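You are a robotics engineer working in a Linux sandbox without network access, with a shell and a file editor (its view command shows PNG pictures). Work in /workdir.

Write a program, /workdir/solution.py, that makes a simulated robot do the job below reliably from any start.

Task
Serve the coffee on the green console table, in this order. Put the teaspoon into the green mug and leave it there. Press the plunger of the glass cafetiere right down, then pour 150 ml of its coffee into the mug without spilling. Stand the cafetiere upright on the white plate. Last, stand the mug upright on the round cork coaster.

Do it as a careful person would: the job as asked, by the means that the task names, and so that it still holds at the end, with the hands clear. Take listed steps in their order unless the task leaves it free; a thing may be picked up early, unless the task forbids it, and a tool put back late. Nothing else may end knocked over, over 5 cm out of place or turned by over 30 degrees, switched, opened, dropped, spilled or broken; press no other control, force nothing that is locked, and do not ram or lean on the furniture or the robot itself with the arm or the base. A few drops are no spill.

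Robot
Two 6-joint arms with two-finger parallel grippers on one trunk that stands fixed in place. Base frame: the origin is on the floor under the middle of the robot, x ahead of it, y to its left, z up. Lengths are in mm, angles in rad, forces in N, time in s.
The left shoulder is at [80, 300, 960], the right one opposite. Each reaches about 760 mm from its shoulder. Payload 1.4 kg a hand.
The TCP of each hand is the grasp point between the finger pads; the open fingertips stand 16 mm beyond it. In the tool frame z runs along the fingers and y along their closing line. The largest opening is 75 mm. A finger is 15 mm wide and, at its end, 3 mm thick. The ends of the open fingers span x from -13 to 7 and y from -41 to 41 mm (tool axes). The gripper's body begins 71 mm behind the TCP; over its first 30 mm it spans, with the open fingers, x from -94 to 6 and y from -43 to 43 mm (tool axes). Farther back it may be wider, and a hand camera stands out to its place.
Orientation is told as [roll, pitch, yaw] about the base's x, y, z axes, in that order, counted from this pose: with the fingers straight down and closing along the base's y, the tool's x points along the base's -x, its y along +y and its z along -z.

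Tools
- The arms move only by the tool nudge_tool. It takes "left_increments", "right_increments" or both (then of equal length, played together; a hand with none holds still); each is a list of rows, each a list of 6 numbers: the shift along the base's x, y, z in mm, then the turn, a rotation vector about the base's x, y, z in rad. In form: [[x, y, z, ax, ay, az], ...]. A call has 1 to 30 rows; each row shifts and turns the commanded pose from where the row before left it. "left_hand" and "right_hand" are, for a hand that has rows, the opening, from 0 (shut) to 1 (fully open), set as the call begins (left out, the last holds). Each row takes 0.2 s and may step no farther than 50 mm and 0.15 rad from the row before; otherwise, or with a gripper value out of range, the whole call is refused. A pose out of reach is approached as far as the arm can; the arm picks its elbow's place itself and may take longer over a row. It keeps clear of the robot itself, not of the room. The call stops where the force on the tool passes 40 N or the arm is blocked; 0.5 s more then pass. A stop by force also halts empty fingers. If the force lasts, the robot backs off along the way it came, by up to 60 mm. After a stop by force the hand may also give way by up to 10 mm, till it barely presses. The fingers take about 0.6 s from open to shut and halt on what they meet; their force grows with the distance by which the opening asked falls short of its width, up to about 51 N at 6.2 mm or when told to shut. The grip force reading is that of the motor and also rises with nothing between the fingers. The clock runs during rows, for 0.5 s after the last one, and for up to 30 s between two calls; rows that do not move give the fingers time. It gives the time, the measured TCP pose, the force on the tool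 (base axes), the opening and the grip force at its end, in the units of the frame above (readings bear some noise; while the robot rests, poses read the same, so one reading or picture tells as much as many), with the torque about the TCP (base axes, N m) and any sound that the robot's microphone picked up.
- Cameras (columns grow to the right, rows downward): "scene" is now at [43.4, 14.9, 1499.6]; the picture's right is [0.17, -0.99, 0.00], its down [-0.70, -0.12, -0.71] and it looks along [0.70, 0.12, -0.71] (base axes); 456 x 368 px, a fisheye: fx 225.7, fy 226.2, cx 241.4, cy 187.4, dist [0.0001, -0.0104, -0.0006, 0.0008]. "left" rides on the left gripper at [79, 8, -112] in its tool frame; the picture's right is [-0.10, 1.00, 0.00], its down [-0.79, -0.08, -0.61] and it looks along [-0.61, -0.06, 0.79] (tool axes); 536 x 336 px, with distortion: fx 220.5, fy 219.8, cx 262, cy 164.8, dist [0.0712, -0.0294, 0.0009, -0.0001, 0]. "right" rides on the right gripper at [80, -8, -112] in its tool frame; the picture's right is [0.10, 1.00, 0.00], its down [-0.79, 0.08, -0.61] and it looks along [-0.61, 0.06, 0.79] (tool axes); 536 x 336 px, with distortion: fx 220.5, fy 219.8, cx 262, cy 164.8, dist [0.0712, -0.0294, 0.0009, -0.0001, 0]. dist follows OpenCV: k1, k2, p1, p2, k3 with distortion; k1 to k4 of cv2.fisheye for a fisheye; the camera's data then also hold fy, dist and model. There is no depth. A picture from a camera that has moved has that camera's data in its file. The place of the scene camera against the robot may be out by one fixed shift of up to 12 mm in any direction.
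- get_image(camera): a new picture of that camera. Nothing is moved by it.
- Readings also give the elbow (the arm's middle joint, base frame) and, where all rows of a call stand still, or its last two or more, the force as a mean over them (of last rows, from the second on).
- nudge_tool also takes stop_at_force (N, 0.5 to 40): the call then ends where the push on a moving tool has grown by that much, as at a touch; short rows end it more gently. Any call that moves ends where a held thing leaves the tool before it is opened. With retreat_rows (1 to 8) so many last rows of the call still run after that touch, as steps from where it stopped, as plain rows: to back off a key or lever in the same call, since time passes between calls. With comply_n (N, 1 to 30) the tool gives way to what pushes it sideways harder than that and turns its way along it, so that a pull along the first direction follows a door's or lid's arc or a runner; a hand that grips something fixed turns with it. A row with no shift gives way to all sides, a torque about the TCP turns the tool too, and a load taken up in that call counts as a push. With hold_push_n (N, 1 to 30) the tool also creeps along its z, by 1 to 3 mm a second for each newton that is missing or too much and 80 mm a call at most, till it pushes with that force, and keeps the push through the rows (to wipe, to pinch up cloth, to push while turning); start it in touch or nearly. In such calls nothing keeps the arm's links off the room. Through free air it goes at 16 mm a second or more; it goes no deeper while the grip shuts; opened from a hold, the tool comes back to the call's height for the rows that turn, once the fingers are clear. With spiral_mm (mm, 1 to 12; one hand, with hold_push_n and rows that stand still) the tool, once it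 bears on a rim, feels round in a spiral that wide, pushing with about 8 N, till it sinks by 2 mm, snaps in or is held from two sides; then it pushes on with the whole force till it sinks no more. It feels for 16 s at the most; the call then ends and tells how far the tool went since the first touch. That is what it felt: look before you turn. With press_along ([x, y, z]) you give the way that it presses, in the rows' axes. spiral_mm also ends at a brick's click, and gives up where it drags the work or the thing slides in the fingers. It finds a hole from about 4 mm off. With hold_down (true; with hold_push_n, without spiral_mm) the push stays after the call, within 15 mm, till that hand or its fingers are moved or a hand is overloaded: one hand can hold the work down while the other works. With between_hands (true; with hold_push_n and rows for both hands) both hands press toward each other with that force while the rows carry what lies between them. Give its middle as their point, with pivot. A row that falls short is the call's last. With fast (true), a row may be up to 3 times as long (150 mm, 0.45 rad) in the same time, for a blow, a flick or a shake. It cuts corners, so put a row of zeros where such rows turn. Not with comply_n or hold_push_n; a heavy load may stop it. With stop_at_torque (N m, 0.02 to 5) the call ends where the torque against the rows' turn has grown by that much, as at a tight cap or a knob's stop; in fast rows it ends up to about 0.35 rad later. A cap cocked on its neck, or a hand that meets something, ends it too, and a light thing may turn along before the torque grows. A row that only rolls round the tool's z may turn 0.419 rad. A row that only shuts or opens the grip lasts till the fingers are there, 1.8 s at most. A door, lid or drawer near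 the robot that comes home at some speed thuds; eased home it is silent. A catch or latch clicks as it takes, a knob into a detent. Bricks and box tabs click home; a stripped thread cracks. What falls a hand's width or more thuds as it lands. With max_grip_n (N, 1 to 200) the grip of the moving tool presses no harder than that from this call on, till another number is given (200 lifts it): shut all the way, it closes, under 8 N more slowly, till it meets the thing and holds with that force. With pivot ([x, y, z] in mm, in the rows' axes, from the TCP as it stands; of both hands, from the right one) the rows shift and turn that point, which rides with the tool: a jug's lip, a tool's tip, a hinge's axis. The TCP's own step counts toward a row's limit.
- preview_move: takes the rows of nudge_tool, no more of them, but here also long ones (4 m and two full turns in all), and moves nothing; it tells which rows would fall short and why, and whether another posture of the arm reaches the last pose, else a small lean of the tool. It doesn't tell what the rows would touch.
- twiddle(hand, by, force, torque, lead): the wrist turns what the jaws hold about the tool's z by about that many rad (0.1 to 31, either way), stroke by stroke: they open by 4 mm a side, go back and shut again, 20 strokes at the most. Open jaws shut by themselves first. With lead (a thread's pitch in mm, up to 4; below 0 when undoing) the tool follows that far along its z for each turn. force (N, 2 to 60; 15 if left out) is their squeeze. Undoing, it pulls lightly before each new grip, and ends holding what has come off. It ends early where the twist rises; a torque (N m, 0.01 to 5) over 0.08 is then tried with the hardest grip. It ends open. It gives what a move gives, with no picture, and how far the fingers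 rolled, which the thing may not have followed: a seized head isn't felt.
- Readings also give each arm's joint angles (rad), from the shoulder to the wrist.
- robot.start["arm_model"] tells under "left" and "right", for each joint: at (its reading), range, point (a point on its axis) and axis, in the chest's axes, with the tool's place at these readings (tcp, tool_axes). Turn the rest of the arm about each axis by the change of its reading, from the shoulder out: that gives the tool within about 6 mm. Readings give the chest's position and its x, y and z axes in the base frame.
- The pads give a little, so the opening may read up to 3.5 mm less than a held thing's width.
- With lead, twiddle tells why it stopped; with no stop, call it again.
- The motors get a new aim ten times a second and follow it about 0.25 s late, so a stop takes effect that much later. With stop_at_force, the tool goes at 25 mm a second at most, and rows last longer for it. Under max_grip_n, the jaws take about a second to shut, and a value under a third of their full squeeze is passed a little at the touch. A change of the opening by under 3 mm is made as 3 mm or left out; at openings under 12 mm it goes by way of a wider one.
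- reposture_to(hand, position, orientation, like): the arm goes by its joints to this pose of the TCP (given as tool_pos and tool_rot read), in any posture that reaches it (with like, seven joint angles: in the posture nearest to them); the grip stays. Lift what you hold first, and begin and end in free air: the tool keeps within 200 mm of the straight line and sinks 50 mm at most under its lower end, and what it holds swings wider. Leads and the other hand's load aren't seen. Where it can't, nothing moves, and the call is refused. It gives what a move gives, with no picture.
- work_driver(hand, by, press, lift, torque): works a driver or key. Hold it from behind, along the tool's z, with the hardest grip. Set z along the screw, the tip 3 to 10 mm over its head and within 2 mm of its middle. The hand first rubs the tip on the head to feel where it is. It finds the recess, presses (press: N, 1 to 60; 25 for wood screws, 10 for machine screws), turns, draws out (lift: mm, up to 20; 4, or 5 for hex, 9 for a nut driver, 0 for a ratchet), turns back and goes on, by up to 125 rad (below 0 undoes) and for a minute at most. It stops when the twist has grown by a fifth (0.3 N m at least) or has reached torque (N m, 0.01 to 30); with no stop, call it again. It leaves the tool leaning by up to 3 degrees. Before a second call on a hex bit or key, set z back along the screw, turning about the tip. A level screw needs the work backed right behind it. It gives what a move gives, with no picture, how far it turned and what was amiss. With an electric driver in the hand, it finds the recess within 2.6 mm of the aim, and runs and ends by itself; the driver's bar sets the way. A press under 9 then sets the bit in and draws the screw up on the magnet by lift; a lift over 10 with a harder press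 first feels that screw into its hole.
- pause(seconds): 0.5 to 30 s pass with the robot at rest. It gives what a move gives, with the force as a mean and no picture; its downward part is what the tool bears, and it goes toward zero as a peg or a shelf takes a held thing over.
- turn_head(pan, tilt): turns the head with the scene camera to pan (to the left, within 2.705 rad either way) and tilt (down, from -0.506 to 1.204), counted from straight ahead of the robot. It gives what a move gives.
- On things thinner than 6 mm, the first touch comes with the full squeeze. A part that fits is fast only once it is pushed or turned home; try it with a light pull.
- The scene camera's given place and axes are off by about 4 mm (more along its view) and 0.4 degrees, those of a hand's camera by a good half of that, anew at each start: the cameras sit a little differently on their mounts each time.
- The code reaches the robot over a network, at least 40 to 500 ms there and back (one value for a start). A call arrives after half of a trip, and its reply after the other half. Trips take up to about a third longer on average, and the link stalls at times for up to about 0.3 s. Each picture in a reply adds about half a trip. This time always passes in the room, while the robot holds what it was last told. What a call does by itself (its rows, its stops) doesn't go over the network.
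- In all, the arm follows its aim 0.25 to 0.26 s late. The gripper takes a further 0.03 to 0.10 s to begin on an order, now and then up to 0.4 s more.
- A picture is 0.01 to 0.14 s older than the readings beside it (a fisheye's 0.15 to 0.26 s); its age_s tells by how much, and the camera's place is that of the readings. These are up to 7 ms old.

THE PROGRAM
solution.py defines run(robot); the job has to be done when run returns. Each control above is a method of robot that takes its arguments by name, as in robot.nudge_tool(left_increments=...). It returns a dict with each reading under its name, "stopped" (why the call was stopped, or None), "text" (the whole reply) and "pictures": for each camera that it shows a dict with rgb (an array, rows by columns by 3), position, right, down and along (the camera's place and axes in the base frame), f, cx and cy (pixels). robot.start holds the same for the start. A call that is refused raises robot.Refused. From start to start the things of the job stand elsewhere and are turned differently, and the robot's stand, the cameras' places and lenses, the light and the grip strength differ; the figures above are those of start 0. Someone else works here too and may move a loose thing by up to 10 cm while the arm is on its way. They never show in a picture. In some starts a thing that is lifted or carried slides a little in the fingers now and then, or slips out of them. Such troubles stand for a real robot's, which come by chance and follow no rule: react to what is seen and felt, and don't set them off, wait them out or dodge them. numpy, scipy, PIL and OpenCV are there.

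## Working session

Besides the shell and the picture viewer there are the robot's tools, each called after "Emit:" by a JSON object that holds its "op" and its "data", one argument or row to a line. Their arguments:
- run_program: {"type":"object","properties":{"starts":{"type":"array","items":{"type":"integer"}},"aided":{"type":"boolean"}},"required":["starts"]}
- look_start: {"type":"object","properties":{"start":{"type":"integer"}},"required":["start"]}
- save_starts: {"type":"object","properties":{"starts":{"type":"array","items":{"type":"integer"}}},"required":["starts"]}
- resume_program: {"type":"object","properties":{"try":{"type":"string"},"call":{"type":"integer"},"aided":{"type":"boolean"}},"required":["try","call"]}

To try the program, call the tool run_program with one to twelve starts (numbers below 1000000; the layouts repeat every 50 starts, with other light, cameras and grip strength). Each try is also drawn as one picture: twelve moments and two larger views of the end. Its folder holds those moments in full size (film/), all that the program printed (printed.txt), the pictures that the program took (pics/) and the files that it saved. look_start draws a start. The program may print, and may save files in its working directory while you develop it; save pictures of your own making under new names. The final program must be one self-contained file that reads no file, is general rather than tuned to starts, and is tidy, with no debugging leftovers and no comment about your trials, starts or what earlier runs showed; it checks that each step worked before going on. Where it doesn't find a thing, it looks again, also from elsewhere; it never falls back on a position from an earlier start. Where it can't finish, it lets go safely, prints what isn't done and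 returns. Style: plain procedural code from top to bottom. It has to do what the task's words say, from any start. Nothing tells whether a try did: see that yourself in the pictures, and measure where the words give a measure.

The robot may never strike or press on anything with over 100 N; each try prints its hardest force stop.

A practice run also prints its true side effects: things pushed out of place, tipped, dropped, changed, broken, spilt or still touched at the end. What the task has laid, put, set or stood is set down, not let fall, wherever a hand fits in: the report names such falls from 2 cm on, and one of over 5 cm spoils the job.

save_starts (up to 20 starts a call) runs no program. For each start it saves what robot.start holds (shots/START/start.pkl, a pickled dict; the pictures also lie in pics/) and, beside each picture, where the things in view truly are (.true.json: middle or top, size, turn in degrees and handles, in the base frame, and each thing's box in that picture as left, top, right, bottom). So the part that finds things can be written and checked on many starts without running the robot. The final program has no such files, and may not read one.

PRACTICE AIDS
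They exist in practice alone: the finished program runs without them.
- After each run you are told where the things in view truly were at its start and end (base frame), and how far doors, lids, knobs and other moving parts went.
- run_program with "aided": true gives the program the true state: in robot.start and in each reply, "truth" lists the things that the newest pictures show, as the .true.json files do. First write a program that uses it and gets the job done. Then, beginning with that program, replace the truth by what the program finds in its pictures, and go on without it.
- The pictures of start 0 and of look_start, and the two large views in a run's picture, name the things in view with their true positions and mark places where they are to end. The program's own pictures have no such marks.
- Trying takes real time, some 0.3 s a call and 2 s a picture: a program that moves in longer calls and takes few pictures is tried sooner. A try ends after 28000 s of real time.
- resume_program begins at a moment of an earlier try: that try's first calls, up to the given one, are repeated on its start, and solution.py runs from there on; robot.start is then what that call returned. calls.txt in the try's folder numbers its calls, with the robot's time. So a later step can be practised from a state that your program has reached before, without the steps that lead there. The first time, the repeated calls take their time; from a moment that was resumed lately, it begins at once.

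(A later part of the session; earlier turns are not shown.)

```bash
cd /workdir; cat src/p1.py src/p2.py
```

```text
"""Serve coffee: spoon into the mug, press the plunger, pour 150 ml, cafetiere onto the plate, mug onto the coaster.

Lengths are in mm and angles in rad. A pose is a pair (position, rotation matrix) in the base frame.
"""
from itertools import product, takewhile
from types import SimpleNamespace

import cv2
import numpy as np
from scipy.ndimage import grey_opening, map_coordinates
from scipy.sparse.csgraph import dijkstra
from scipy.spatial.transform import Rotation

DEG = np.pi / 180
EX, EY, UP = np.eye(3)
TABLE = 912.0
SIDE = {"left": 1.0, "right": -1.0}


# ---------------------------------------------------------------- geometry

def length(v):
    return np.linalg.norm(v, axis=-1)


def unit(v):
    return v / (length(v)[..., None] + 1e-9)


def ramp(x, zero, one):
    return np.clip((x - zero) / (one - zero), 0, 1)


def wrap(angle):
    return (angle + np.pi) % (2 * np.pi) - np.pi


def by_cost(plans):
    """Plans (cost, ...), the cheapest first."""
    return sorted(plans, key=lambda plan: plan[0])


def cheapest(plans):
    """The cheapest of some plans (cost, what); (inf, None) if none has a finite cost."""
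    return by_cost([(np.inf, None), *plans])[0]


def toward(angle):
    """Level unit vectors with these bearings."""
    return np.stack([np.cos(angle), np.sin(angle), np.zeros_like(angle)], -1)


def bearing(v):
    return np.arctan2(v[..., 1], v[..., 0])


def spin(vector):
    """Rotation matrix of a rotation vector."""
    return cv2.Rodrigues(np.asarray(vector, float))[0]


def turn_between(a, b):
    return Rotation.from_matrix(b @ a.T).as_rotvec()


def yawed(points, angle):
    """Points turned about the vertical; the angles broadcast against them."""
    c, s = np.cos(angle), np.sin(angle)
    x, y, z = np.moveaxis(points, -1, 0)
    return np.stack(np.broadcast_arrays(c * x - s * y, s * x + c * y, z), -1)


def aim(heading, pitch, roll=0.0):
    """Tool axes for fingers that point along a bearing, pitched down from level; unrolled, the camera is below."""
    return spin(UP * heading) @ spin(EY * (np.pi / 2 + pitch)) @ spin(UP * roll)


def compose(a, b):
    return a[0] + a[1] @ b[0], a[1] @ b[1]


def inverse(a):
    return -a[0] @ a[1], a[1].T


def shifted(pose, shift):
    return pose[0] + shift, pose[1]


def between_poses(a, b, share):
    return a[0] + (b[0] - a[0]) * share, spin(turn_between(a[1], b[1]) * share) @ a[1]


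def line(a, b, step=30.0, turn=0.12):
    """Poses on the straight way from a (left out) to b."""
    n = int(max(1, np.ceil(length(b[0] - a[0]) / step), np.ceil(length(turn_between(a[1], b[1])) / turn)))
    return [between_poses(a, b, share) for share in np.arange(1, n + 1) / n]


# ---------------------------------------------------------------- the arms

UPPER_ARM, FOREARM, WRIST_LINK, ELBOW_BEND = 264.0, 252.3, 74.0, 0.2401
WRIST_TO_TCP = np.array([44.0, 0.0, 166.3])
JOINT_LOW = np.array([-1.7, -1.4, 0.75, -1.5, -1.5, -2.0])
JOINT_HIGH = np.array([1.7, 1.6, 2.9, 1.5, 1.5, 2.0])
LEEWAY = np.array([0.1, 0.1, 0.35, 0.03, 0.03, 0.05])         # of the commands beyond that range
STIFFNESS = np.array([80.0, 80.0, 80.0, 10.0, 10.0, 10.0])      # N m per rad
FRICTION = np.array([0.25, 0.45, 0.55, 0.5, 0.4, 0.35]) * DEG    # by how much a moving joint trails,
LOAD_FRICTION = 0.04                                             # and its share of what a load bends it


def shoulder(hand):
    return np.array([60.0, 300.0 * SIDE[hand], 960.0])


def skeleton(hand, q):
    """A point on each joint's axis, the axes, and the tool pose."""
    ahead, across = toward(q[0]), toward(q[0] + np.pi / 2)
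    slopes = np.array([q[1], q[1] + q[2] - ELBOW_BEND, q[1] + q[2] + q[3]])
    links = np.outer(np.sin(slopes), ahead) + np.outer(np.cos(slopes), UP)
    points = shoulder(hand) + np.cumsum([0 * UP, 20 * ahead, UPPER_ARM * links[0], FOREARM * links[1],
                                         WRIST_LINK * links[2], 0 * UP], 0)
    wrist = spin(UP * q[0]) @ spin(EY * slopes[2])
    tool = wrist @ spin(EX * q[4]) @ spin(UP * q[5])
    axes = np.array([UP, across, across, across, wrist[:, 0], tool[:, 2]])
    return points, axes, (points[5] + tool @ WRIST_TO_TCP, tool)


def tool_pose(hand, q):
    return skeleton(hand, q)[2]


def joints_for(hand, pose):
    """Joint angles for a tool pose; out of reach, the elbow comes out straight, which is beyond its range."""
    wrist = pose[0] - pose[1] @ WRIST_TO_TCP - shoulder(hand)
    swing = bearing(wrist)
    m = spin(-UP * swing) @ pose[1]
    slope = np.arctan2(m[0, 2], m[2, 2]) % (2 * np.pi)
    out = np.hypot(wrist[0], wrist[1]) - 20 - WRIST_LINK * np.sin(slope)
    up = wrist[2] - WRIST_LINK * np.cos(slope)
    bend = np.arccos(np.clip((out ** 2 + up ** 2 - UPPER_ARM ** 2 - FOREARM ** 2) / (2 * UPPER_ARM * FOREARM), -1, 1))
    lift = np.arctan2(out, up) - np.arctan2(FOREARM * np.sin(bend), UPPER_ARM + FOREARM * np.cos(bend))
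    return np.array([swing, lift, bend + ELBOW_BEND, slope - lift - bend - ELBOW_BEND,
                     -np.arcsin(np.clip(m[1, 2], -1, 1)), np.arctan2(m[1, 0], m[1, 1])])


def joint_margin(q):
    return min(np.min(q - JOINT_LOW), np.min(JOINT_HIGH - q))


def read_pose(reading, hand):
    rotation = Rotation.from_euler("xyz", reading[hand + "_tool_rot"]).as_matrix() @ np.diag([-1.0, 1.0, -1.0])
    return np.array(reading[hand + "_tool_pos"], float), rotation


def sag(hand, q, weight, centre):
    """How far the command must lead each joint to bear a weight (N) at a point of the tool frame."""
    points, axes, (tcp, tool) = skeleton(hand, q)
    return weight * np.cross(axes, tcp + tool @ centre - points)[:, 2] / 1000 / STIFFNESS


def hand_balls(gap):
    """Balls (x, y, z, radius) in the tool frame that cover the fingers, the gripper and its camera."""
    finger = [(1, 2, 11, 5), (-1, 4, -2, 8), (-5, 7, -18, 12), (-8, 12, -38, 15), (-12, 16, -56, 19),
              (-28, 7, -22, 10), (-44, 10, -42, 15), (-50, 14, -58, 18), (-78, 10, -60, 15)]
    fingers = [(x, side * (gap / 2 + y), z, r) for side in (-1, 1) for x, y, z, r in finger]
    body = [(x, y, -86, 22) for x in (-14, -44, -74) for y in (-28, 0, 28)]
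    return np.array(fingers + body + [(-44, 0, -125, 34), (20, 0, -125, 14), (50, 0, -125, 12), (84, 0, -124, 19)])


def arm_balls(hand, q, gap):
    """Balls (x, y, z, radius) in the base frame that cover an arm, from the fingertips to the shoulder."""
    points, axes, (tcp, tool) = skeleton(hand, q)
    balls = hand_balls(gap)
    balls[:, :3] = tcp + balls[:, :3] @ tool.T
    slope = q[1] + q[2] + np.pi / 2
    crook = points[2] - 60 * (toward(q[0]) * np.sin(slope) + UP * np.cos(slope))
    links = [(points[4] - 60 * axes[4], points[4], 3, 40), (points[4], points[3], 3, 42),
             (points[3], crook, 7, 42), (crook, points[2], 2, 55), (points[2], points[1], 6, 45)]
    return np.vstack([balls] + [np.c_[np.linspace(a, b, n), np.full(n, r)] for a, b, n, r in links])


# ---------------------------------------------------------------- outlines of the things
# A thing's frame has its origin on the table; x points to the handle of the mug or the cafetiere, and along the
# spoon to the tip of its bowl. An outline is a table with a row for each edge point: place, tangent, the side from
# which it can be seen, distance from that place to the silhouette, the shade inside, and whether yaw leaves it alone.

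GREEN, WHITE, CORK, STEEL, BLACK, DARK, WOOD, LIGHT = range(8)
KNOB_UP, KNOB_DOWN = 327.0, 209.0
BODY = {"mug": (43.0, 100.0), "pot": (47.0, 185.0)}     # radius and height of what hides other things
MUG_WALL = np.array([(40.5, 9), (42, 30), (42.3, 60), (43, 98)])
MUG_HANDLE = [(48, 86), (60, 85), (72, 78), (77, 62), (75, 45), (65, 32), (48, 28)]
POT_HANDLE = [(55, 137), (80, 138), (90, 134), (95, 122), (95, 55), (92, 45), (84, 39), (55, 30)]
SPOON_STEM = np.array([(-116, 1.5, 4.5), (-92, 2, 4.5), (-68, 6, 3.5), (-48, 11, 2.8), (-30, 13, 2.5)])


def resample(points, n):
    points = np.array(points, float)
    along = np.r_[0, np.cumsum(length(np.diff(points, axis=0)))]
    return np.stack([np.interp(np.linspace(0, along[-1], n), along, column) for column in points.T], 1)


def upright(profile):
    """Points (x, z) of a profile as points of the plane y = 0."""
    return np.outer(profile[:, 0], EX) + np.outer(profile[:, 1], UP)


def edge(points, shade, radius=0.0, facing=0.0, is_round=False, tangent=None):
    """Outline rows for a curve that runs anticlockwise round its shade, as the viewer sees it."""
    rows = np.zeros((len(points), 12))
    rows[:, :3], rows[:, 6:9], rows[:, 9], rows[:, 10], rows[:, 11] = points, facing, radius, shade, is_round
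    rows[:, 3:6] = unit(np.gradient(points, axis=0)) if tangent is None else tangent
    return rows


def tube(points, shade, radius, **kind):
    tangent = unit(np.gradient(points, axis=0))
    return np.vstack([edge(points, shade, radius, tangent=side * tangent, **kind) for side in (1, -1)])


def circle(radius, height, shade, n, outward=0.0, sense=1):
    """A level circle, seen from outside (outward 1), from across the middle (-1) or from anywhere (0)."""
    spokes = toward(np.arange(n) * 2 * np.pi / n)
    return edge(radius * spokes + height * UP, shade, facing=outward * spokes, is_round=True,
                tangent=sense * np.cross(UP, spokes))


def knob_outline(height, n=8):
    angles = np.arange(n) * 2 * np.pi / n
    return np.vstack([edge(np.tile(height * UP, (n, 1)), BLACK, 12.0, is_round=True,
                           tangent=np.outer(np.cos(angles), UP) + np.outer(np.sin(angles), across))
                      for across in (EX, EY)])


def rim_outline(n):
    return np.vstack([circle(40.3, 99.7, GREEN, n, 1, -1), circle(40, 98, LIGHT, n, -1)])


def mug_outline():
    wall = resample(MUG_WALL, 10)
    return np.vstack([tube(wall[:, 1:] * UP, GREEN, wall[:, 0], is_round=True), circle(36.5, 1, GREEN, 16, 1),
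                      rim_outline(32), tube(upright(resample(MUG_HANDLE, 12)), GREEN, 5.0)])


def pot_outline(knob):
    heights = np.outer([35, 44, 53, 62], UP)
    parts = [knob_outline(knob), circle(49, 178, STEEL, 16, -1), tube(upright(resample(POT_HANDLE, 22)), DARK, 5.7),
             tube(np.outer([168, 174, 180], UP), STEEL, 49.0, is_round=True), tube(heights, BLACK, 43.0, is_round=True)]
    for middle in np.arange(4) * np.pi / 2:         # the coffee shows between the four steel straps
        spokes = toward(middle + np.linspace(-30, 30, 5) * DEG)
        parts.append(edge(47 * spokes + 29 * UP, BLACK, facing=spokes, is_round=True))
        for side in (-1, 1):
            spoke = toward(middle + side * 37.5 * DEG)
            parts.append(edge(48 * spoke + heights, BLACK, facing=spoke, tangent=side * UP))
    return np.vstack(parts)


def spoon_outline():
    stem = resample(SPOON_STEM, 12)
    bowl = toward(np.linspace(-145, 145, 13) * DEG) * [21, 14, 0] + 8 * UP
    end = edge(np.array([(-118, 2, 1.5), (-118, 0, 1.5), (-118, -2, 1.5)]), STEEL)
    return np.vstack([tube(upright(stem), STEEL, stem[:, 2]), edge(bowl, STEEL, is_round=True), end])


def outline(s, name):
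    if name == "pot":
        return pot_outline(s.knob)
    return {"mug": mug_outline, "spoon": spoon_outline, "plate": lambda: circle(99, 19, WHITE, 40),
            "coaster": lambda: circle(50, 3, CORK, 28)}[name]()


def behind_cylinder(points, eye, radius, height):
    """Whether an upright cylinder at the origin stands between points and the eye."""
    ray = eye - points
    t = np.clip(-np.sum(points[..., :2] * ray[..., :2], -1) / np.sum(ray[..., :2] ** 2, -1), 0, 1)
    nearest = points + t[..., None] * ray
    depth = np.sqrt(np.maximum(radius ** 2 - np.sum(nearest[..., :2] ** 2, -1), 0))
    return (t > 0) & (depth > 0) & (nearest[..., 2] - depth * ray[..., 2] / length(ray[..., :2]) < height)


def silhouette(rows, eye, name):
    """Edge points of an outline as seen from the eye (in the thing's frame), their outward normals, and which show."""
    sight = eye - rows[:, :3]
    tangent, radius = rows[:, 3:6], rows[:, 9:10]
    square = sight - tangent * np.sum(sight * tangent, -1, keepdims=True)
    near = np.clip(radius / length(square)[..., None], 0, 0.95)
    normal = unit(np.cross(tangent, sight)) * np.sqrt(1 - near ** 2) + unit(square) * near
    points = rows[:, :3] + radius * normal
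    shows = np.sum(unit(sight) * rows[:, 6:9], -1) >= 0.25 * length(rows[:, 6:9])
    if name in BODY:
        sticks_out = length(rows[:, :2]) > BODY[name][0] + 4
        shows &= ~(sticks_out & behind_cylinder(points, eye, *BODY[name]))
    return points, normal, shows


# ---------------------------------------------------------------- pictures
# One Kalman filter holds what is uncertain: the joints' offsets, the cameras' mounts and the places of the things.

SLOT = {"left": slice(0, 6), "right": slice(6, 12), "left camera": slice(12, 18), "right camera": slice(18, 24),
        "scene camera": slice(24, 30), "mug": slice(30, 33), "pot": slice(33, 36), "spoon": slice(36, 39),
        "plate": slice(39, 42), "coaster": slice(42, 45)}
THINGS = ("mug", "pot", "plate", "coaster", "spoon")
SPREAD = np.r_[[2 * DEG] * 12, ([1.5] * 3 + [0.2 * DEG] * 3) * 2, [7.0] * 3, [0.3 * DEG] * 3,
               [6.0, 6.0, 8 * DEG] * 5]
DRIFT = np.r_[[0.2 * DEG] * 12, [0.0] * 12, [0.5] * 3, [0.0] * 3, [0.4, 0.4, 0.5 * DEG] * 5]     # from picture to picture
ENOUGH_SUPPORT = {"mug": 0.3, "pot": 0.17, "plate": 0.4, "coaster": 0.25, "spoon": 0.3}


def forget(s, name):
    """Make a part of the estimate as uncertain as it was at first."""
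    s.cov[SLOT[name], :] = s.cov[:, SLOT[name]] = 0
    doubt(s, name, SPREAD[SLOT[name]])


def doubt(s, name, spread):
    """Add to the uncertainty of a part of the estimate."""
    s.cov = s.cov.copy()
    s.cov[SLOT[name], SLOT[name]] += np.diag(np.square(spread))


def place(s, name):
    return np.r_[s.x[SLOT[name]][:2], s.base[name]]


def yaw(s, name):
    return wrap(s.x[SLOT[name]][2])


def true_joints(s, hand):
    return joints_for(hand, read_pose(s.reading, hand)) + s.x[SLOT[hand]]


def camera_as_read(picture):
    return np.array(picture["position"], float), np.array([picture[k] for k in ("right", "down", "along")], float).T


def camera_pose(view, x):
    mount = x[SLOT[view.name + " camera"]]
    if view.name == "scene":
        return view.mount[0] + mount[:3], spin(mount[3:]) @ view.mount[1]
    tool = tool_pose(view.name, view.joints + x[SLOT[view.name]])
    return compose(tool, (view.mount[0] + mount[:3], spin(mount[3:]) @ view.mount[1]))


def project(view, camera, points):
    """Pixels of points; those that the lens cannot show land far outside the picture."""
    x, y, z = np.moveaxis((points - camera[0]) @ camera[1], -1, 0)
    lens, k, r = view.picture, view.picture["dist"], np.hypot(x, y) + 1e-9
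    angle = np.arctan2(r, z)
    if lens["model"] == "fisheye":
        scale = angle * np.polyval([k[3], k[2], k[1], k[0], 1], angle ** 2) / r
    else:
        t = np.tan(np.minimum(angle, 1.45))
        scale = t * np.polyval([k[4], k[1], k[0], 1], np.minimum(t * t, 2.4)) / r
    return np.stack([lens["cx"] + lens["f"] * x * scale, lens["cy"] + lens["fy"] * y * scale], -1)


def shade_maps(rgb):
    """How much each pixel looks like each shade, after balancing the picture on its bright grey parts."""
    image = cv2.GaussianBlur(np.float32(rgb), (0, 0), 0.7)
    pixels = image[::4, ::4].reshape(-1, 3)
    grey = pixels[(pixels.max(1) < 1.6 * pixels.min(1)) & (pixels.max(1) < 245) & (pixels.min(1) > 70)]
    white = np.median(grey[grey[:, 1] >= np.median(grey[:, 1])], 0) if len(grey) > 200 else [162, 150, 142]
    r, g, b = np.moveaxis(image / np.float32(white), -1, 0)
    red, yellow, bright = (r - g) / (r + g + 0.07), (g - b) / (g + b + 0.07), np.maximum(r, g)
    green = ramp(yellow - red, 0.08, 0.36)
    return np.stack([green, ramp(b, 0.35, 1.2), ramp(g, 0.38, 0.58) * ramp(yellow, 0.04, 0.12) * ramp(red, 0.0, 0.06),
                     ramp(red, 0.23, 0.05) * ramp(bright, 0.1, 0.3) * (1 - green), ramp(bright, 0.7, 0.15) * (1 - green),
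                     ramp(bright, 0.9, 0.3) * ramp(red, 0.25, 0.08) * (1 - green), ramp(red, 0.12, 0.19),
                     np.log(bright + 0.03)])


def robot_mask(s, view):
    """The pixels that the robot itself covers."""
    camera, mask = camera_pose(view, s.x), np.zeros(view.picture["rgb"].shape[:2], np.uint8)
    ring = toward(np.arange(10) * np.pi / 5)
    for hand in SIDE:
        gap, shapes = s.reading[hand + "_finger_gap"], []
        if hand == view.name:
            shapes.append(np.array(list(product((8, -94), (-45, 45), (-70, -100)))))
            finger = np.array([(7, 0, 16), (7, 3, 16), (-5, 3, 16), (7, 7, -8), (7, 0, -70), (7, 12, -30),
                               (-60, 0, -40), (-60, 14, -40), (7, 12, -70)]) + gap / 2 * EY
            root = np.array([(7, 12, -30), (7, 32, -58), (7, 32, -72), (7, 0, -72), (-50, 20, -50)]) + gap / 2 * EY
            shapes += [part * [1, side, 1] for part in (finger, root) for side in (-1, 1)]
            outlines = [project(view, view.mount, shape) for shape in shapes]
        else:
            balls = arm_balls(hand, true_joints(s, hand), gap)
            outlines = []
            for ball in balls[unit(balls[:, :3] - camera[0]) @ camera[1][:, 2] > 0.3]:
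                sight = unit(ball[:3] - camera[0])
                across = unit(np.cross(sight, camera[1][:, 0]))
                outlines.append(project(view, camera, ball[:3] + (ball[3] + 6) * ring @ [across, np.cross(sight, across), sight]))
        for points in outlines:
            cv2.fillConvexPoly(mask, cv2.convexHull(np.int32(np.round(points))), 1)
    return cv2.dilate(mask, np.ones((7, 7), np.uint8)) > 0


def make_view(s, name, picture):
    view = SimpleNamespace(name=name, picture=picture, mount=camera_as_read(picture), shades=shade_maps(picture["rgb"]))
    if name != "scene":
        view.joints = joints_for(name, compose(view.mount, inverse(s.mount[name])))
        view.mount = s.mount[name]
    view.shades[:, robot_mask(s, view)] = np.nan
    return view


def sample(view, shade, pixels):
    """Shade values at pixels; NaN outside the picture and on the robot."""
    where = np.broadcast_arrays(shade, pixels[..., 1], pixels[..., 0])
    return map_coordinates(view.shades, where, order=1, cval=np.nan)


def hidden_by_others(s, name, points, eye):
    hidden = np.zeros(points.shape[:-1], bool)
    for other in BODY:
        if other != name and other in s.known:
            hidden |= behind_cylinder(points - place(s, other), eye - place(s, other), *BODY[other])
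    return hidden


def contrasts(s, view, name, rows, spots):
    """For each spot (x, y, yaw) and outline row: the shade inside less that outside; NaN where it cannot be seen."""
    camera = camera_pose(view, s.x)
    origin, angle = np.c_[spots[:, :2], np.full(len(spots), s.base[name])][:, None], spots[:, 2:]
    points, normal, shows = silhouette(rows, yawed(camera[0] - origin, -angle), name)
    points, normal = origin + yawed(points, angle), yawed(normal, angle)
    step = np.clip(length(points - camera[0]) / 160, 2.5, 5.0)[..., None]
    depth = np.where(rows[:, 9:10] > 0, np.minimum(step, rows[:, 9:10]), step)
    inside, outside = (sample(view, rows[:, 10], project(view, camera, points + d * normal)) for d in (-depth, step))
    return np.where(shows & ~hidden_by_others(s, name, points, camera[0]), inside - outside, np.nan)


def scores(s, views, name, rows, spots):
    """The evidence for a thing at each spot: edges that show count for it, edges that are missing against it."""
    parts = np.array_split(spots, 1 + len(spots) // 2000)
    return sum(np.concatenate([np.nansum(contrasts(s, view, name, rows, part) - 0.15, 1) for part in parts])
               for view in views)


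def support(s, views, name, spot):
    """The mean contrast of a thing's outline at a spot; it is low as well where little of it can be seen."""
    rows = outline(s, name)
    found = np.hstack([contrasts(s, view, name, rows, spot[None]) for view in views])
    return np.nansum(found) / max(np.isfinite(found).sum(), 0.25 * len(rows))


def search(s, views, name, middle, reach):
    """The best spot (x, y, yaw) for a thing within reach (along x and y) of a place."""
    rows = outline(s, name)
    xs, ys = (middle[i] + np.arange(-reach[i], reach[i] + 1, 5.0) for i in (0, 1))
    spots = np.array(list(product(xs, ys, [0.0])))
    if len(s.clutter):
        spots = spots[spots[:, 0] < np.maximum(np.interp(spots[:, 1], s.clutter[:, 1], s.clutter[:, 0]) - 45, xs[0] + 1)]
    spots = spots[np.argsort(-scores(s, views, name, rows[rows[:, 11] > 0][::2], spots))[:60]]
    if not rows[:, 11].all():
        spots = (spots[:, None] + np.outer(np.arange(-180, 180, 5) * DEG, UP)).reshape(-1, 3)
    best = spots[np.argmax(scores(s, views, name, rows, spots))]
    spots = best + np.array(list(product([-2.0, 0, 2], [-2.0, 0, 2], np.arange(-4, 5, 2) * DEG)))
    return spots[np.argmax(scores(s, views, name, rows, spots))]


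def find_edges(view, shade, pixels, normal, reach):
    """How far along its normal each edge point finds the sharpest fall of its shade, and how sharp that is."""
    offsets = np.arange(-reach - 2, reach + 2.01, 0.5)
    profile = sample(view, shade[:, None], pixels[:, None] + offsets[:, None] * normal[:, None])
    fall, offsets = np.nan_to_num(profile[:, :-6] - profile[:, 6:]), offsets[3:-3]
    best = np.argmax((fall * (1 - 0.3 * (offsets / (reach + 1)) ** 2))[:, 1:-1], 1) + 1
    before, peak, after = (fall[np.arange(len(best)), best + i] for i in (-1, 0, 1))
    between = np.clip((after - before) / np.maximum(2 * peak - before - after, 1e-3), -1, 1)
    return offsets[best] + 0.25 * between, np.clip(peak, 0, 1)


def expected_edges(s, view, outlines, layout, step):
    """Shades, pixels and normals of the outlines' edge points, the pixels' slopes along step, and whose they are.

    layout(step) gives the pose of the camera and the poses of the things; step counts in standard deviations.
    """
    (eye, _), poses = layout(step)
    tables = []
    for (name, rows), (origin, axes) in zip(outlines.items(), poses):
        points, normal, shows = silhouette(rows, (eye - origin) @ axes, name)
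        shows &= ~hidden_by_others(s, name, origin + points @ axes.T, eye)
        tables.append(np.c_[points, points + 0.2 * normal, points + 0.2 * rows[:, 3:6], rows[:, 10]][shows])

    def pixels_at(step, first=0):
        camera, poses = layout(step)
        return project(view, camera, np.vstack([origin + table[:, first:first + 3] @ axes.T
                                                for table, (origin, axes) in zip(tables, poses)]))

    pixels = pixels_at(step)
    normal = unit(pixels_at(step, 6) - pixels)[:, ::-1] * [1, -1]
    normal *= np.sign(np.sum((pixels_at(step, 3) - pixels) * normal, 1))[:, None]
    slopes = np.stack([(pixels_at(step + 0.01 * way) - pixels) * 100 for way in np.eye(len(step))], -1)
    owner = np.repeat(np.arange(len(tables)), [len(table) for table in tables])
    return np.vstack(tables)[:, 9], pixels, normal, slopes, owner


def rough_fit(view, shade, pixels, normal, slopes):
    """Search the ways in which the estimate moves the picture most; gives the best step, in standard deviations."""
    inside = np.isfinite(sample(view, shade, pixels))
    if inside.sum() < 10:
        return np.zeros(slopes.shape[-1])
    _, size, ways = np.linalg.svd(slopes[inside].reshape(-1, slopes.shape[-1]), full_matrices=False)
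    size, ways, chance = size[:7] / np.sqrt(inside.sum()), ways[:7], np.random.default_rng(0)
    slopes, tries = slopes @ ways.T, int(np.clip(np.prod(np.maximum(size, 1)) * 8, 60, 4000))
    steps = 1.3 * chance.normal(size=(tries, len(size)))
    for scatter in (5.0, 3.0, 2.0, 1.0, 0.0):
        moved = pixels + np.einsum("nij,kj->kni", slopes, steps)
        contrast = sample(view, shade, moved - 2.5 * normal) - sample(view, shade, moved + 2.5 * normal)
        best = steps[np.argsort(0.3 * length(steps) ** 2 - np.nansum(contrast, 1))[:tries // 40]]
        steps = np.vstack([best] + [best + chance.normal(size=best.shape) * np.minimum(0.7, 0.6 * scatter / size)
                                    for _ in range(24)])
    return best[0] @ ways


def fit(s, view, outlines, layout, n, swell=0.7):
    """The step of n numbers that lays the outlines on a picture, its covariance, and the mean strength of the edges.

    Besides, each outline as a whole may seem shifted by about a pixel, and swollen by so many pixels.
    """
    step = rough_fit(view, *expected_edges(s, view, outlines, layout, np.zeros(n))[:4])
    step = np.r_[step, np.zeros(3 * len(outlines))]
    for reach in (6, 4, 3, 2, 2):
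        shade, pixels, normal, slopes, owner = expected_edges(s, view, outlines, layout, step[:n])
        miss, strength = find_edges(view, shade, pixels, normal, reach)
        slopes = np.einsum("ni,nij->nj", normal, slopes)
        miss = miss + slopes @ step[:n]
        slack = np.c_[normal, np.ones(len(normal))] * [0.9, 0.9, swell]
        slopes = np.hstack([slopes] + [slack * (owner == i)[:, None] for i in range(len(outlines))])
        for _ in range(5):
            weight = 0.5 * strength ** 2 / (1 + ((miss - slopes @ step) / (0.4 * reach + 0.4)) ** 2) ** 2
            information = slopes.T @ (slopes * weight[:, None]) + np.eye(len(step))
            step = np.linalg.solve(information, slopes.T @ (weight * miss))
    return step[:n], np.linalg.inv(information)[:n, :n], strength.sum() / max(len(strength), 1)


def refine(s, view, names):
    """Update the estimate with what a picture shows of these things."""
    if not names:
        return
    drift = DRIFT.copy()
    for hand in SIDE:
        drift[SLOT[hand]] *= hand == view.name
    root = np.linalg.cholesky(s.cov + np.diag(drift ** 2 + 1e-12))

    def layout(step):
        x = s.x + root @ step
        return camera_pose(view, x), [(np.r_[x[SLOT[name]][:2], s.base[name]], spin(UP * x[SLOT[name]][2])) for name in names]

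    step, cov, _ = fit(s, view, {name: outline(s, name) for name in names}, layout, len(s.x))
    s.x, s.cov = s.x + root @ step, root @ cov @ root.T


def find_part(s, view, name, rows, pose, spread, swell=0.7):
    """The shift (of about this spread) that lays a part of a thing in this pose on a picture, and its edges' strength."""
    camera = camera_pose(view, s.x)
    step, _, strength = fit(s, view, {name: rows}, lambda step: (camera, [shifted(pose, spread * step)]), 3, swell)
    return spread * step, strength
```

```bash
cd /workdir; cat src/p3.py
```

```text
# ---------------------------------------------------------------- moving
# The joints are soft and read with an offset, so each command is the wanted pose plus leads for the offsets, the
# friction, the load, and a trim that is learnt from where the arm comes to rest.

NO_BALLS = np.zeros((0, 4))


def true_pose(s, hand):
    return tool_pose(hand, true_joints(s, hand))


def finger_gap(s, hand):
    return s.reading[hand + "_finger_gap"]


def follow(s, hand, poses, weights=None, **options):
    """Lead the tool through poses, bearing the given weight at each. Gives the reason if the arm was stopped."""
    arm, rows, anchor = s.arm[hand], [], true_joints(s, hand)
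    for pose, weight in zip(poses, [arm.weight] * len(poses) if weights is None else weights):
        q = joints_for(hand, pose)
        moves = np.abs(q - anchor) > 0.12 * DEG
        arm.way, anchor = np.where(moves, np.sign(q - anchor), arm.way), np.where(moves, q, anchor)
        lead = sag(hand, q, weight, arm.centre)
        q = q - s.x[SLOT[hand]] + arm.trim + lead + (FRICTION + LOAD_FRICTION * np.abs(lead)) * arm.way
        for command in line(arm.command, tool_pose(hand, np.clip(q, JOINT_LOW - LEEWAY, JOINT_HIGH + LEEWAY)), 49, 0.149):
            rows.append(np.r_[command[0] - arm.command[0], turn_between(arm.command[1], command[1])].tolist())
            arm.command = command
        arm.goal, arm.weight = pose, weight
    for first in range(0, len(rows), 30):
        s.reading = s.robot.nudge_tool(**{hand + "_increments": rows[first:first + 30]}, **options)
        if s.reading["stopped"]:
            arm.command, arm.goal = read_pose(s.reading, hand), true_pose(s, hand)
            arm.trim, arm.way = np.zeros(6), np.zeros(6)
            return s.reading["stopped"]
    return None


def slide(s, hand, goal, step=20.0, turn=0.1, **options):
    """Move the tool straight to a pose."""
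    return follow(s, hand, line(s.arm[hand].goal, goal, step, turn), **options)


def pose_error(s, hand):
    """How far the tool is from its goal: mm, with a degree counting as two."""
    now, goal = true_pose(s, hand), s.arm[hand].goal
    return max(length(now[0] - goal[0]), 2 * length(turn_between(now[1], goal[1])) / DEG)


def learn_trim(s, hand):
    """Learn from where the tool has come to rest, free of contact: first its load's weight, then the trim."""
    arm, q = s.arm[hand], true_joints(s, hand)
    miss = joints_for(hand, arm.goal) - q
    miss -= np.where(miss * arm.way < 0, np.clip(miss, -FRICTION, FRICTION), 0)     # turning back mends this much
    if arm.weight > 0:
        per_newton = sag(hand, q, 1.0, arm.centre) * np.sqrt(STIFFNESS)
        extra = np.clip(0.8 * per_newton @ (miss * np.sqrt(STIFFNESS)) / (per_newton @ per_newton), -1.5, 1.5)
        arm.weight, miss = arm.weight + extra, miss - sag(hand, q, extra, arm.centre)
    arm.trim = arm.trim + 0.7 * np.clip(miss, -0.05, 0.05)


def settle(s, hand, tolerance=2.5, tries=3):
    """Trim the command until the tool, free of contact, rests at its goal."""
    arm = s.arm[hand]
    for _ in range(tries):
        if pose_error(s, hand) < tolerance:
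            break
        learn_trim(s, hand)
        follow(s, hand, [arm.goal])


def set_fingers(s, hand, gap):
    """Open the fingers to a gap in mm, or shut them with 0, and give the gap that they reach."""
    s.reading = s.robot.nudge_tool(**{hand + "_increments": [[0.0] * 6] * 3, hand + "_hand": gap / 75.0})
    return finger_gap(s, hand)


def cylinders(name, spot, knob=KNOB_UP):
    """Upright cylinders (x, y, radius, top, bottom) that cover a thing standing at a spot (x, y, yaw)."""
    parts = {"mug": [(0, 43, 100, 0), (55, 10, 92, 22), (74, 10, 88, 30)], "plate": [(0, 100, 20, 0)],
             "pot": [(0, 52, 192, 0), (0, 58, 20, 0), (0, 13, knob + 12, 0), (62, 9, 144, 24), (78, 9, 144, 30),
                     (93, 9, 142, 34)], "coaster": [(0, 50, 6, 0)],
             "spoon": [(0, 22, 12, 0), (-42, 16, 15, 0), (-73, 16, 8, 0), (-104, 16, 4, 0)]}[name]
    return [(*(spot[:2] + out * toward(spot[2])[:2]), radius, TABLE + top, TABLE + bottom)
            for out, radius, top, bottom in parts]


def obstacles(s, ignore=(), spots=None):
    """Cylinders for the robot's trunk, the clutter and the things, of which some may be taken to stand at other spots."""
    found = [(0.0, 0.0, 110.0, 1600.0, 0.0), *s.clutter]
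    for name in sorted(s.known - set(ignore)):
        spot = (spots or {}).get(name, s.x[SLOT[name]])
        found += cylinders(name, spot, s.knob)
        if name == "mug" and s.lean is not None:
            found.append((*(spot[:2] + 40 * toward(spot[2] + s.lean)[:2]), 20.0, TABLE + 140, TABLE + 90))
    return np.array(found)


def room_beside(name, spot, lift, solids):
    """The least gap between a thing, lifted so far at a spot, and the solids that it does not pass over."""
    own = np.array(cylinders(name, spot))[:, None]
    gaps = length(own[..., :2] - solids[:, :2]) - own[..., 2] - solids[:, 2]
    return np.min(np.where(own[..., 4] + lift > solids[:, 3] + 3, 500, gaps))


def room_around(balls, solids):
    """The least distance from balls to upright cylinders."""
    sideways = length(balls[:, None, :2] - solids[:, :2]) - solids[:, 2]
    above = balls[:, None, 2] - solids[:, 3]
    distance = np.hypot(np.maximum(sideways, 0), np.maximum(above, 0)) + np.minimum(np.maximum(sideways, above), 0)
    return np.min(distance - balls[:, 3:])


def room_between(a, b):
    return np.min(length(a[:, None, :3] - b[:, :3]) - a[:, 3:] - b[:, 3])


def other_hand(hand):
    return "right" if hand == "left" else "left"


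def balls_now(s, hand):
    return arm_balls(hand, true_joints(s, hand), finger_gap(s, hand))


def clearance(hand, q, solids, other, gap, carried=NO_BALLS):
    """The least room between an arm, with what it carries, and the table, the solids and the other arm."""
    tcp, tool = tool_pose(hand, q)
    balls = np.vstack([arm_balls(hand, q, gap), np.c_[tcp + carried[:, :3] @ tool.T, carried[:, 3]]])
    over_table = balls[(balls[:, 0] + balls[:, 3] > 300) & (balls[:, 3] > 10)]      # the fingertips may touch it
    return min(room_around(balls, solids), room_between(balls, other),
               np.min(over_table[:, 2] - over_table[:, 3] - TABLE, initial=500))


def rows_between(a, b):
    """How many rows it takes to go from one set of joint angles to another."""
    change = np.abs(b - a)
    return np.maximum(change[..., :3].sum(-1) / 0.09, change[..., 3:].sum(-1) / 0.14)


def stopovers(hand, start, goal):
    """Joint angles for poses that are raised and drawn in from the ends of a way, and for others strewn along it."""
    chance, poses = np.random.default_rng(0), []
    for pose, (back, rise) in product((start, goal), ((0, 60), (60, 30), (0, 130), (50, 130), (130, 60), (130, 180))):
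        poses.append(shifted(pose, back * unit((shoulder(hand) - pose[0]) * [1, 1, 0]) + rise * UP))
    for share in np.clip(np.linspace(-0.2, 1.2, 90), 0, 1):
        point, axes = between_poses(start, goal, share)
        shift, turn = chance.uniform([-170, -110, 10], [10, 110, 230]), chance.normal(0, 0.35, 3)
        poses.append((point + shift, spin(turn) @ axes))
    return [np.clip(joints_for(hand, pose), JOINT_LOW + 0.05, JOINT_HIGH - 0.05) for pose in poses]


def shortest_way(ends, stops, clear):
    """The joint angles, row by row, of the shortest clear way between two ends by any of these stops; None if none is."""
    nodes, legs = np.array(ends + [q for q in stops if clear(q)]), {}
    rows = np.ceil(rows_between(nodes[:, None], nodes) + 1e-6).astype(int)
    costs = rows + 2.0
    while True:
        onward, a, way = dijkstra(costs, indices=1, return_predecessors=True)[1], 0, []
        if onward[0] < 0:
            return None
        while a != 1:
            b = onward[a]
            if (a, b) not in legs:
                halves = np.linspace(nodes[a], nodes[b], 2 * rows[a, b] + 1)
                if not all(clear(q) for q in halves[1:-1]):
                    costs[a, b] = costs[b, a] = np.inf
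                    break
                legs[a, b] = list(halves[2::2])
            a, way = b, way + legs[a, b]
        else:
            return way


def travel(s, hand, goal, gap=None):
    """Go to a pose through free air, with all the room that can be had. Gives the reason if it did not get there."""
    solids, other, carried = obstacles(s), balls_now(s, other_hand(hand)), s.arm[hand].balls
    start, width = true_pose(s, hand), max(finger_gap(s, hand), gap or 0)
    nearest = min(start[0][0], goal[0][0], s.front + 30) - 20 if len(carried) else 150       # what is carried stays over the table
    ends = [joints_for(hand, pose) for pose in (start, goal)]
    at_ends = np.array([clearance(hand, q, solids, other, width, carried) for q in ends])
    for ample in (25, 12) if len(carried) else (45, 25, 12):
        def clear(q):
            wanted = min(ample, *(at_ends - 5 + ample / 8 * rows_between(q, np.array(ends))))
            return tool_pose(hand, q)[0][0] > nearest and clearance(hand, q, solids, other, width, carried) > wanted

        way = shortest_way(ends, stopovers(hand, start, goal), clear)
        if way:
            s.arm[hand].trim, opening = np.zeros(6), {} if gap is None else {hand + "_hand": gap / 75.0}
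            return follow(s, hand, [tool_pose(hand, q) for q in way], **opening)
    return "no clear way"


def rest_pose(hand):
    """Out of the scene camera's way, with the hand's camera facing the table."""
    return np.array([310.0, 410.0 * SIDE[hand], 1100.0]), aim(-25 * DEG * SIDE[hand], 38 * DEG)


def peering_pose(hand):
    """Another place from which the hand's camera sees the table."""
    return np.array([320.0, 270.0 * SIDE[hand], 1170.0]), aim(-12 * DEG * SIDE[hand], 40 * DEG)


RESTING_ARM = {hand: arm_balls(hand, joints_for(hand, rest_pose(hand)), 0) for hand in SIDE}
```

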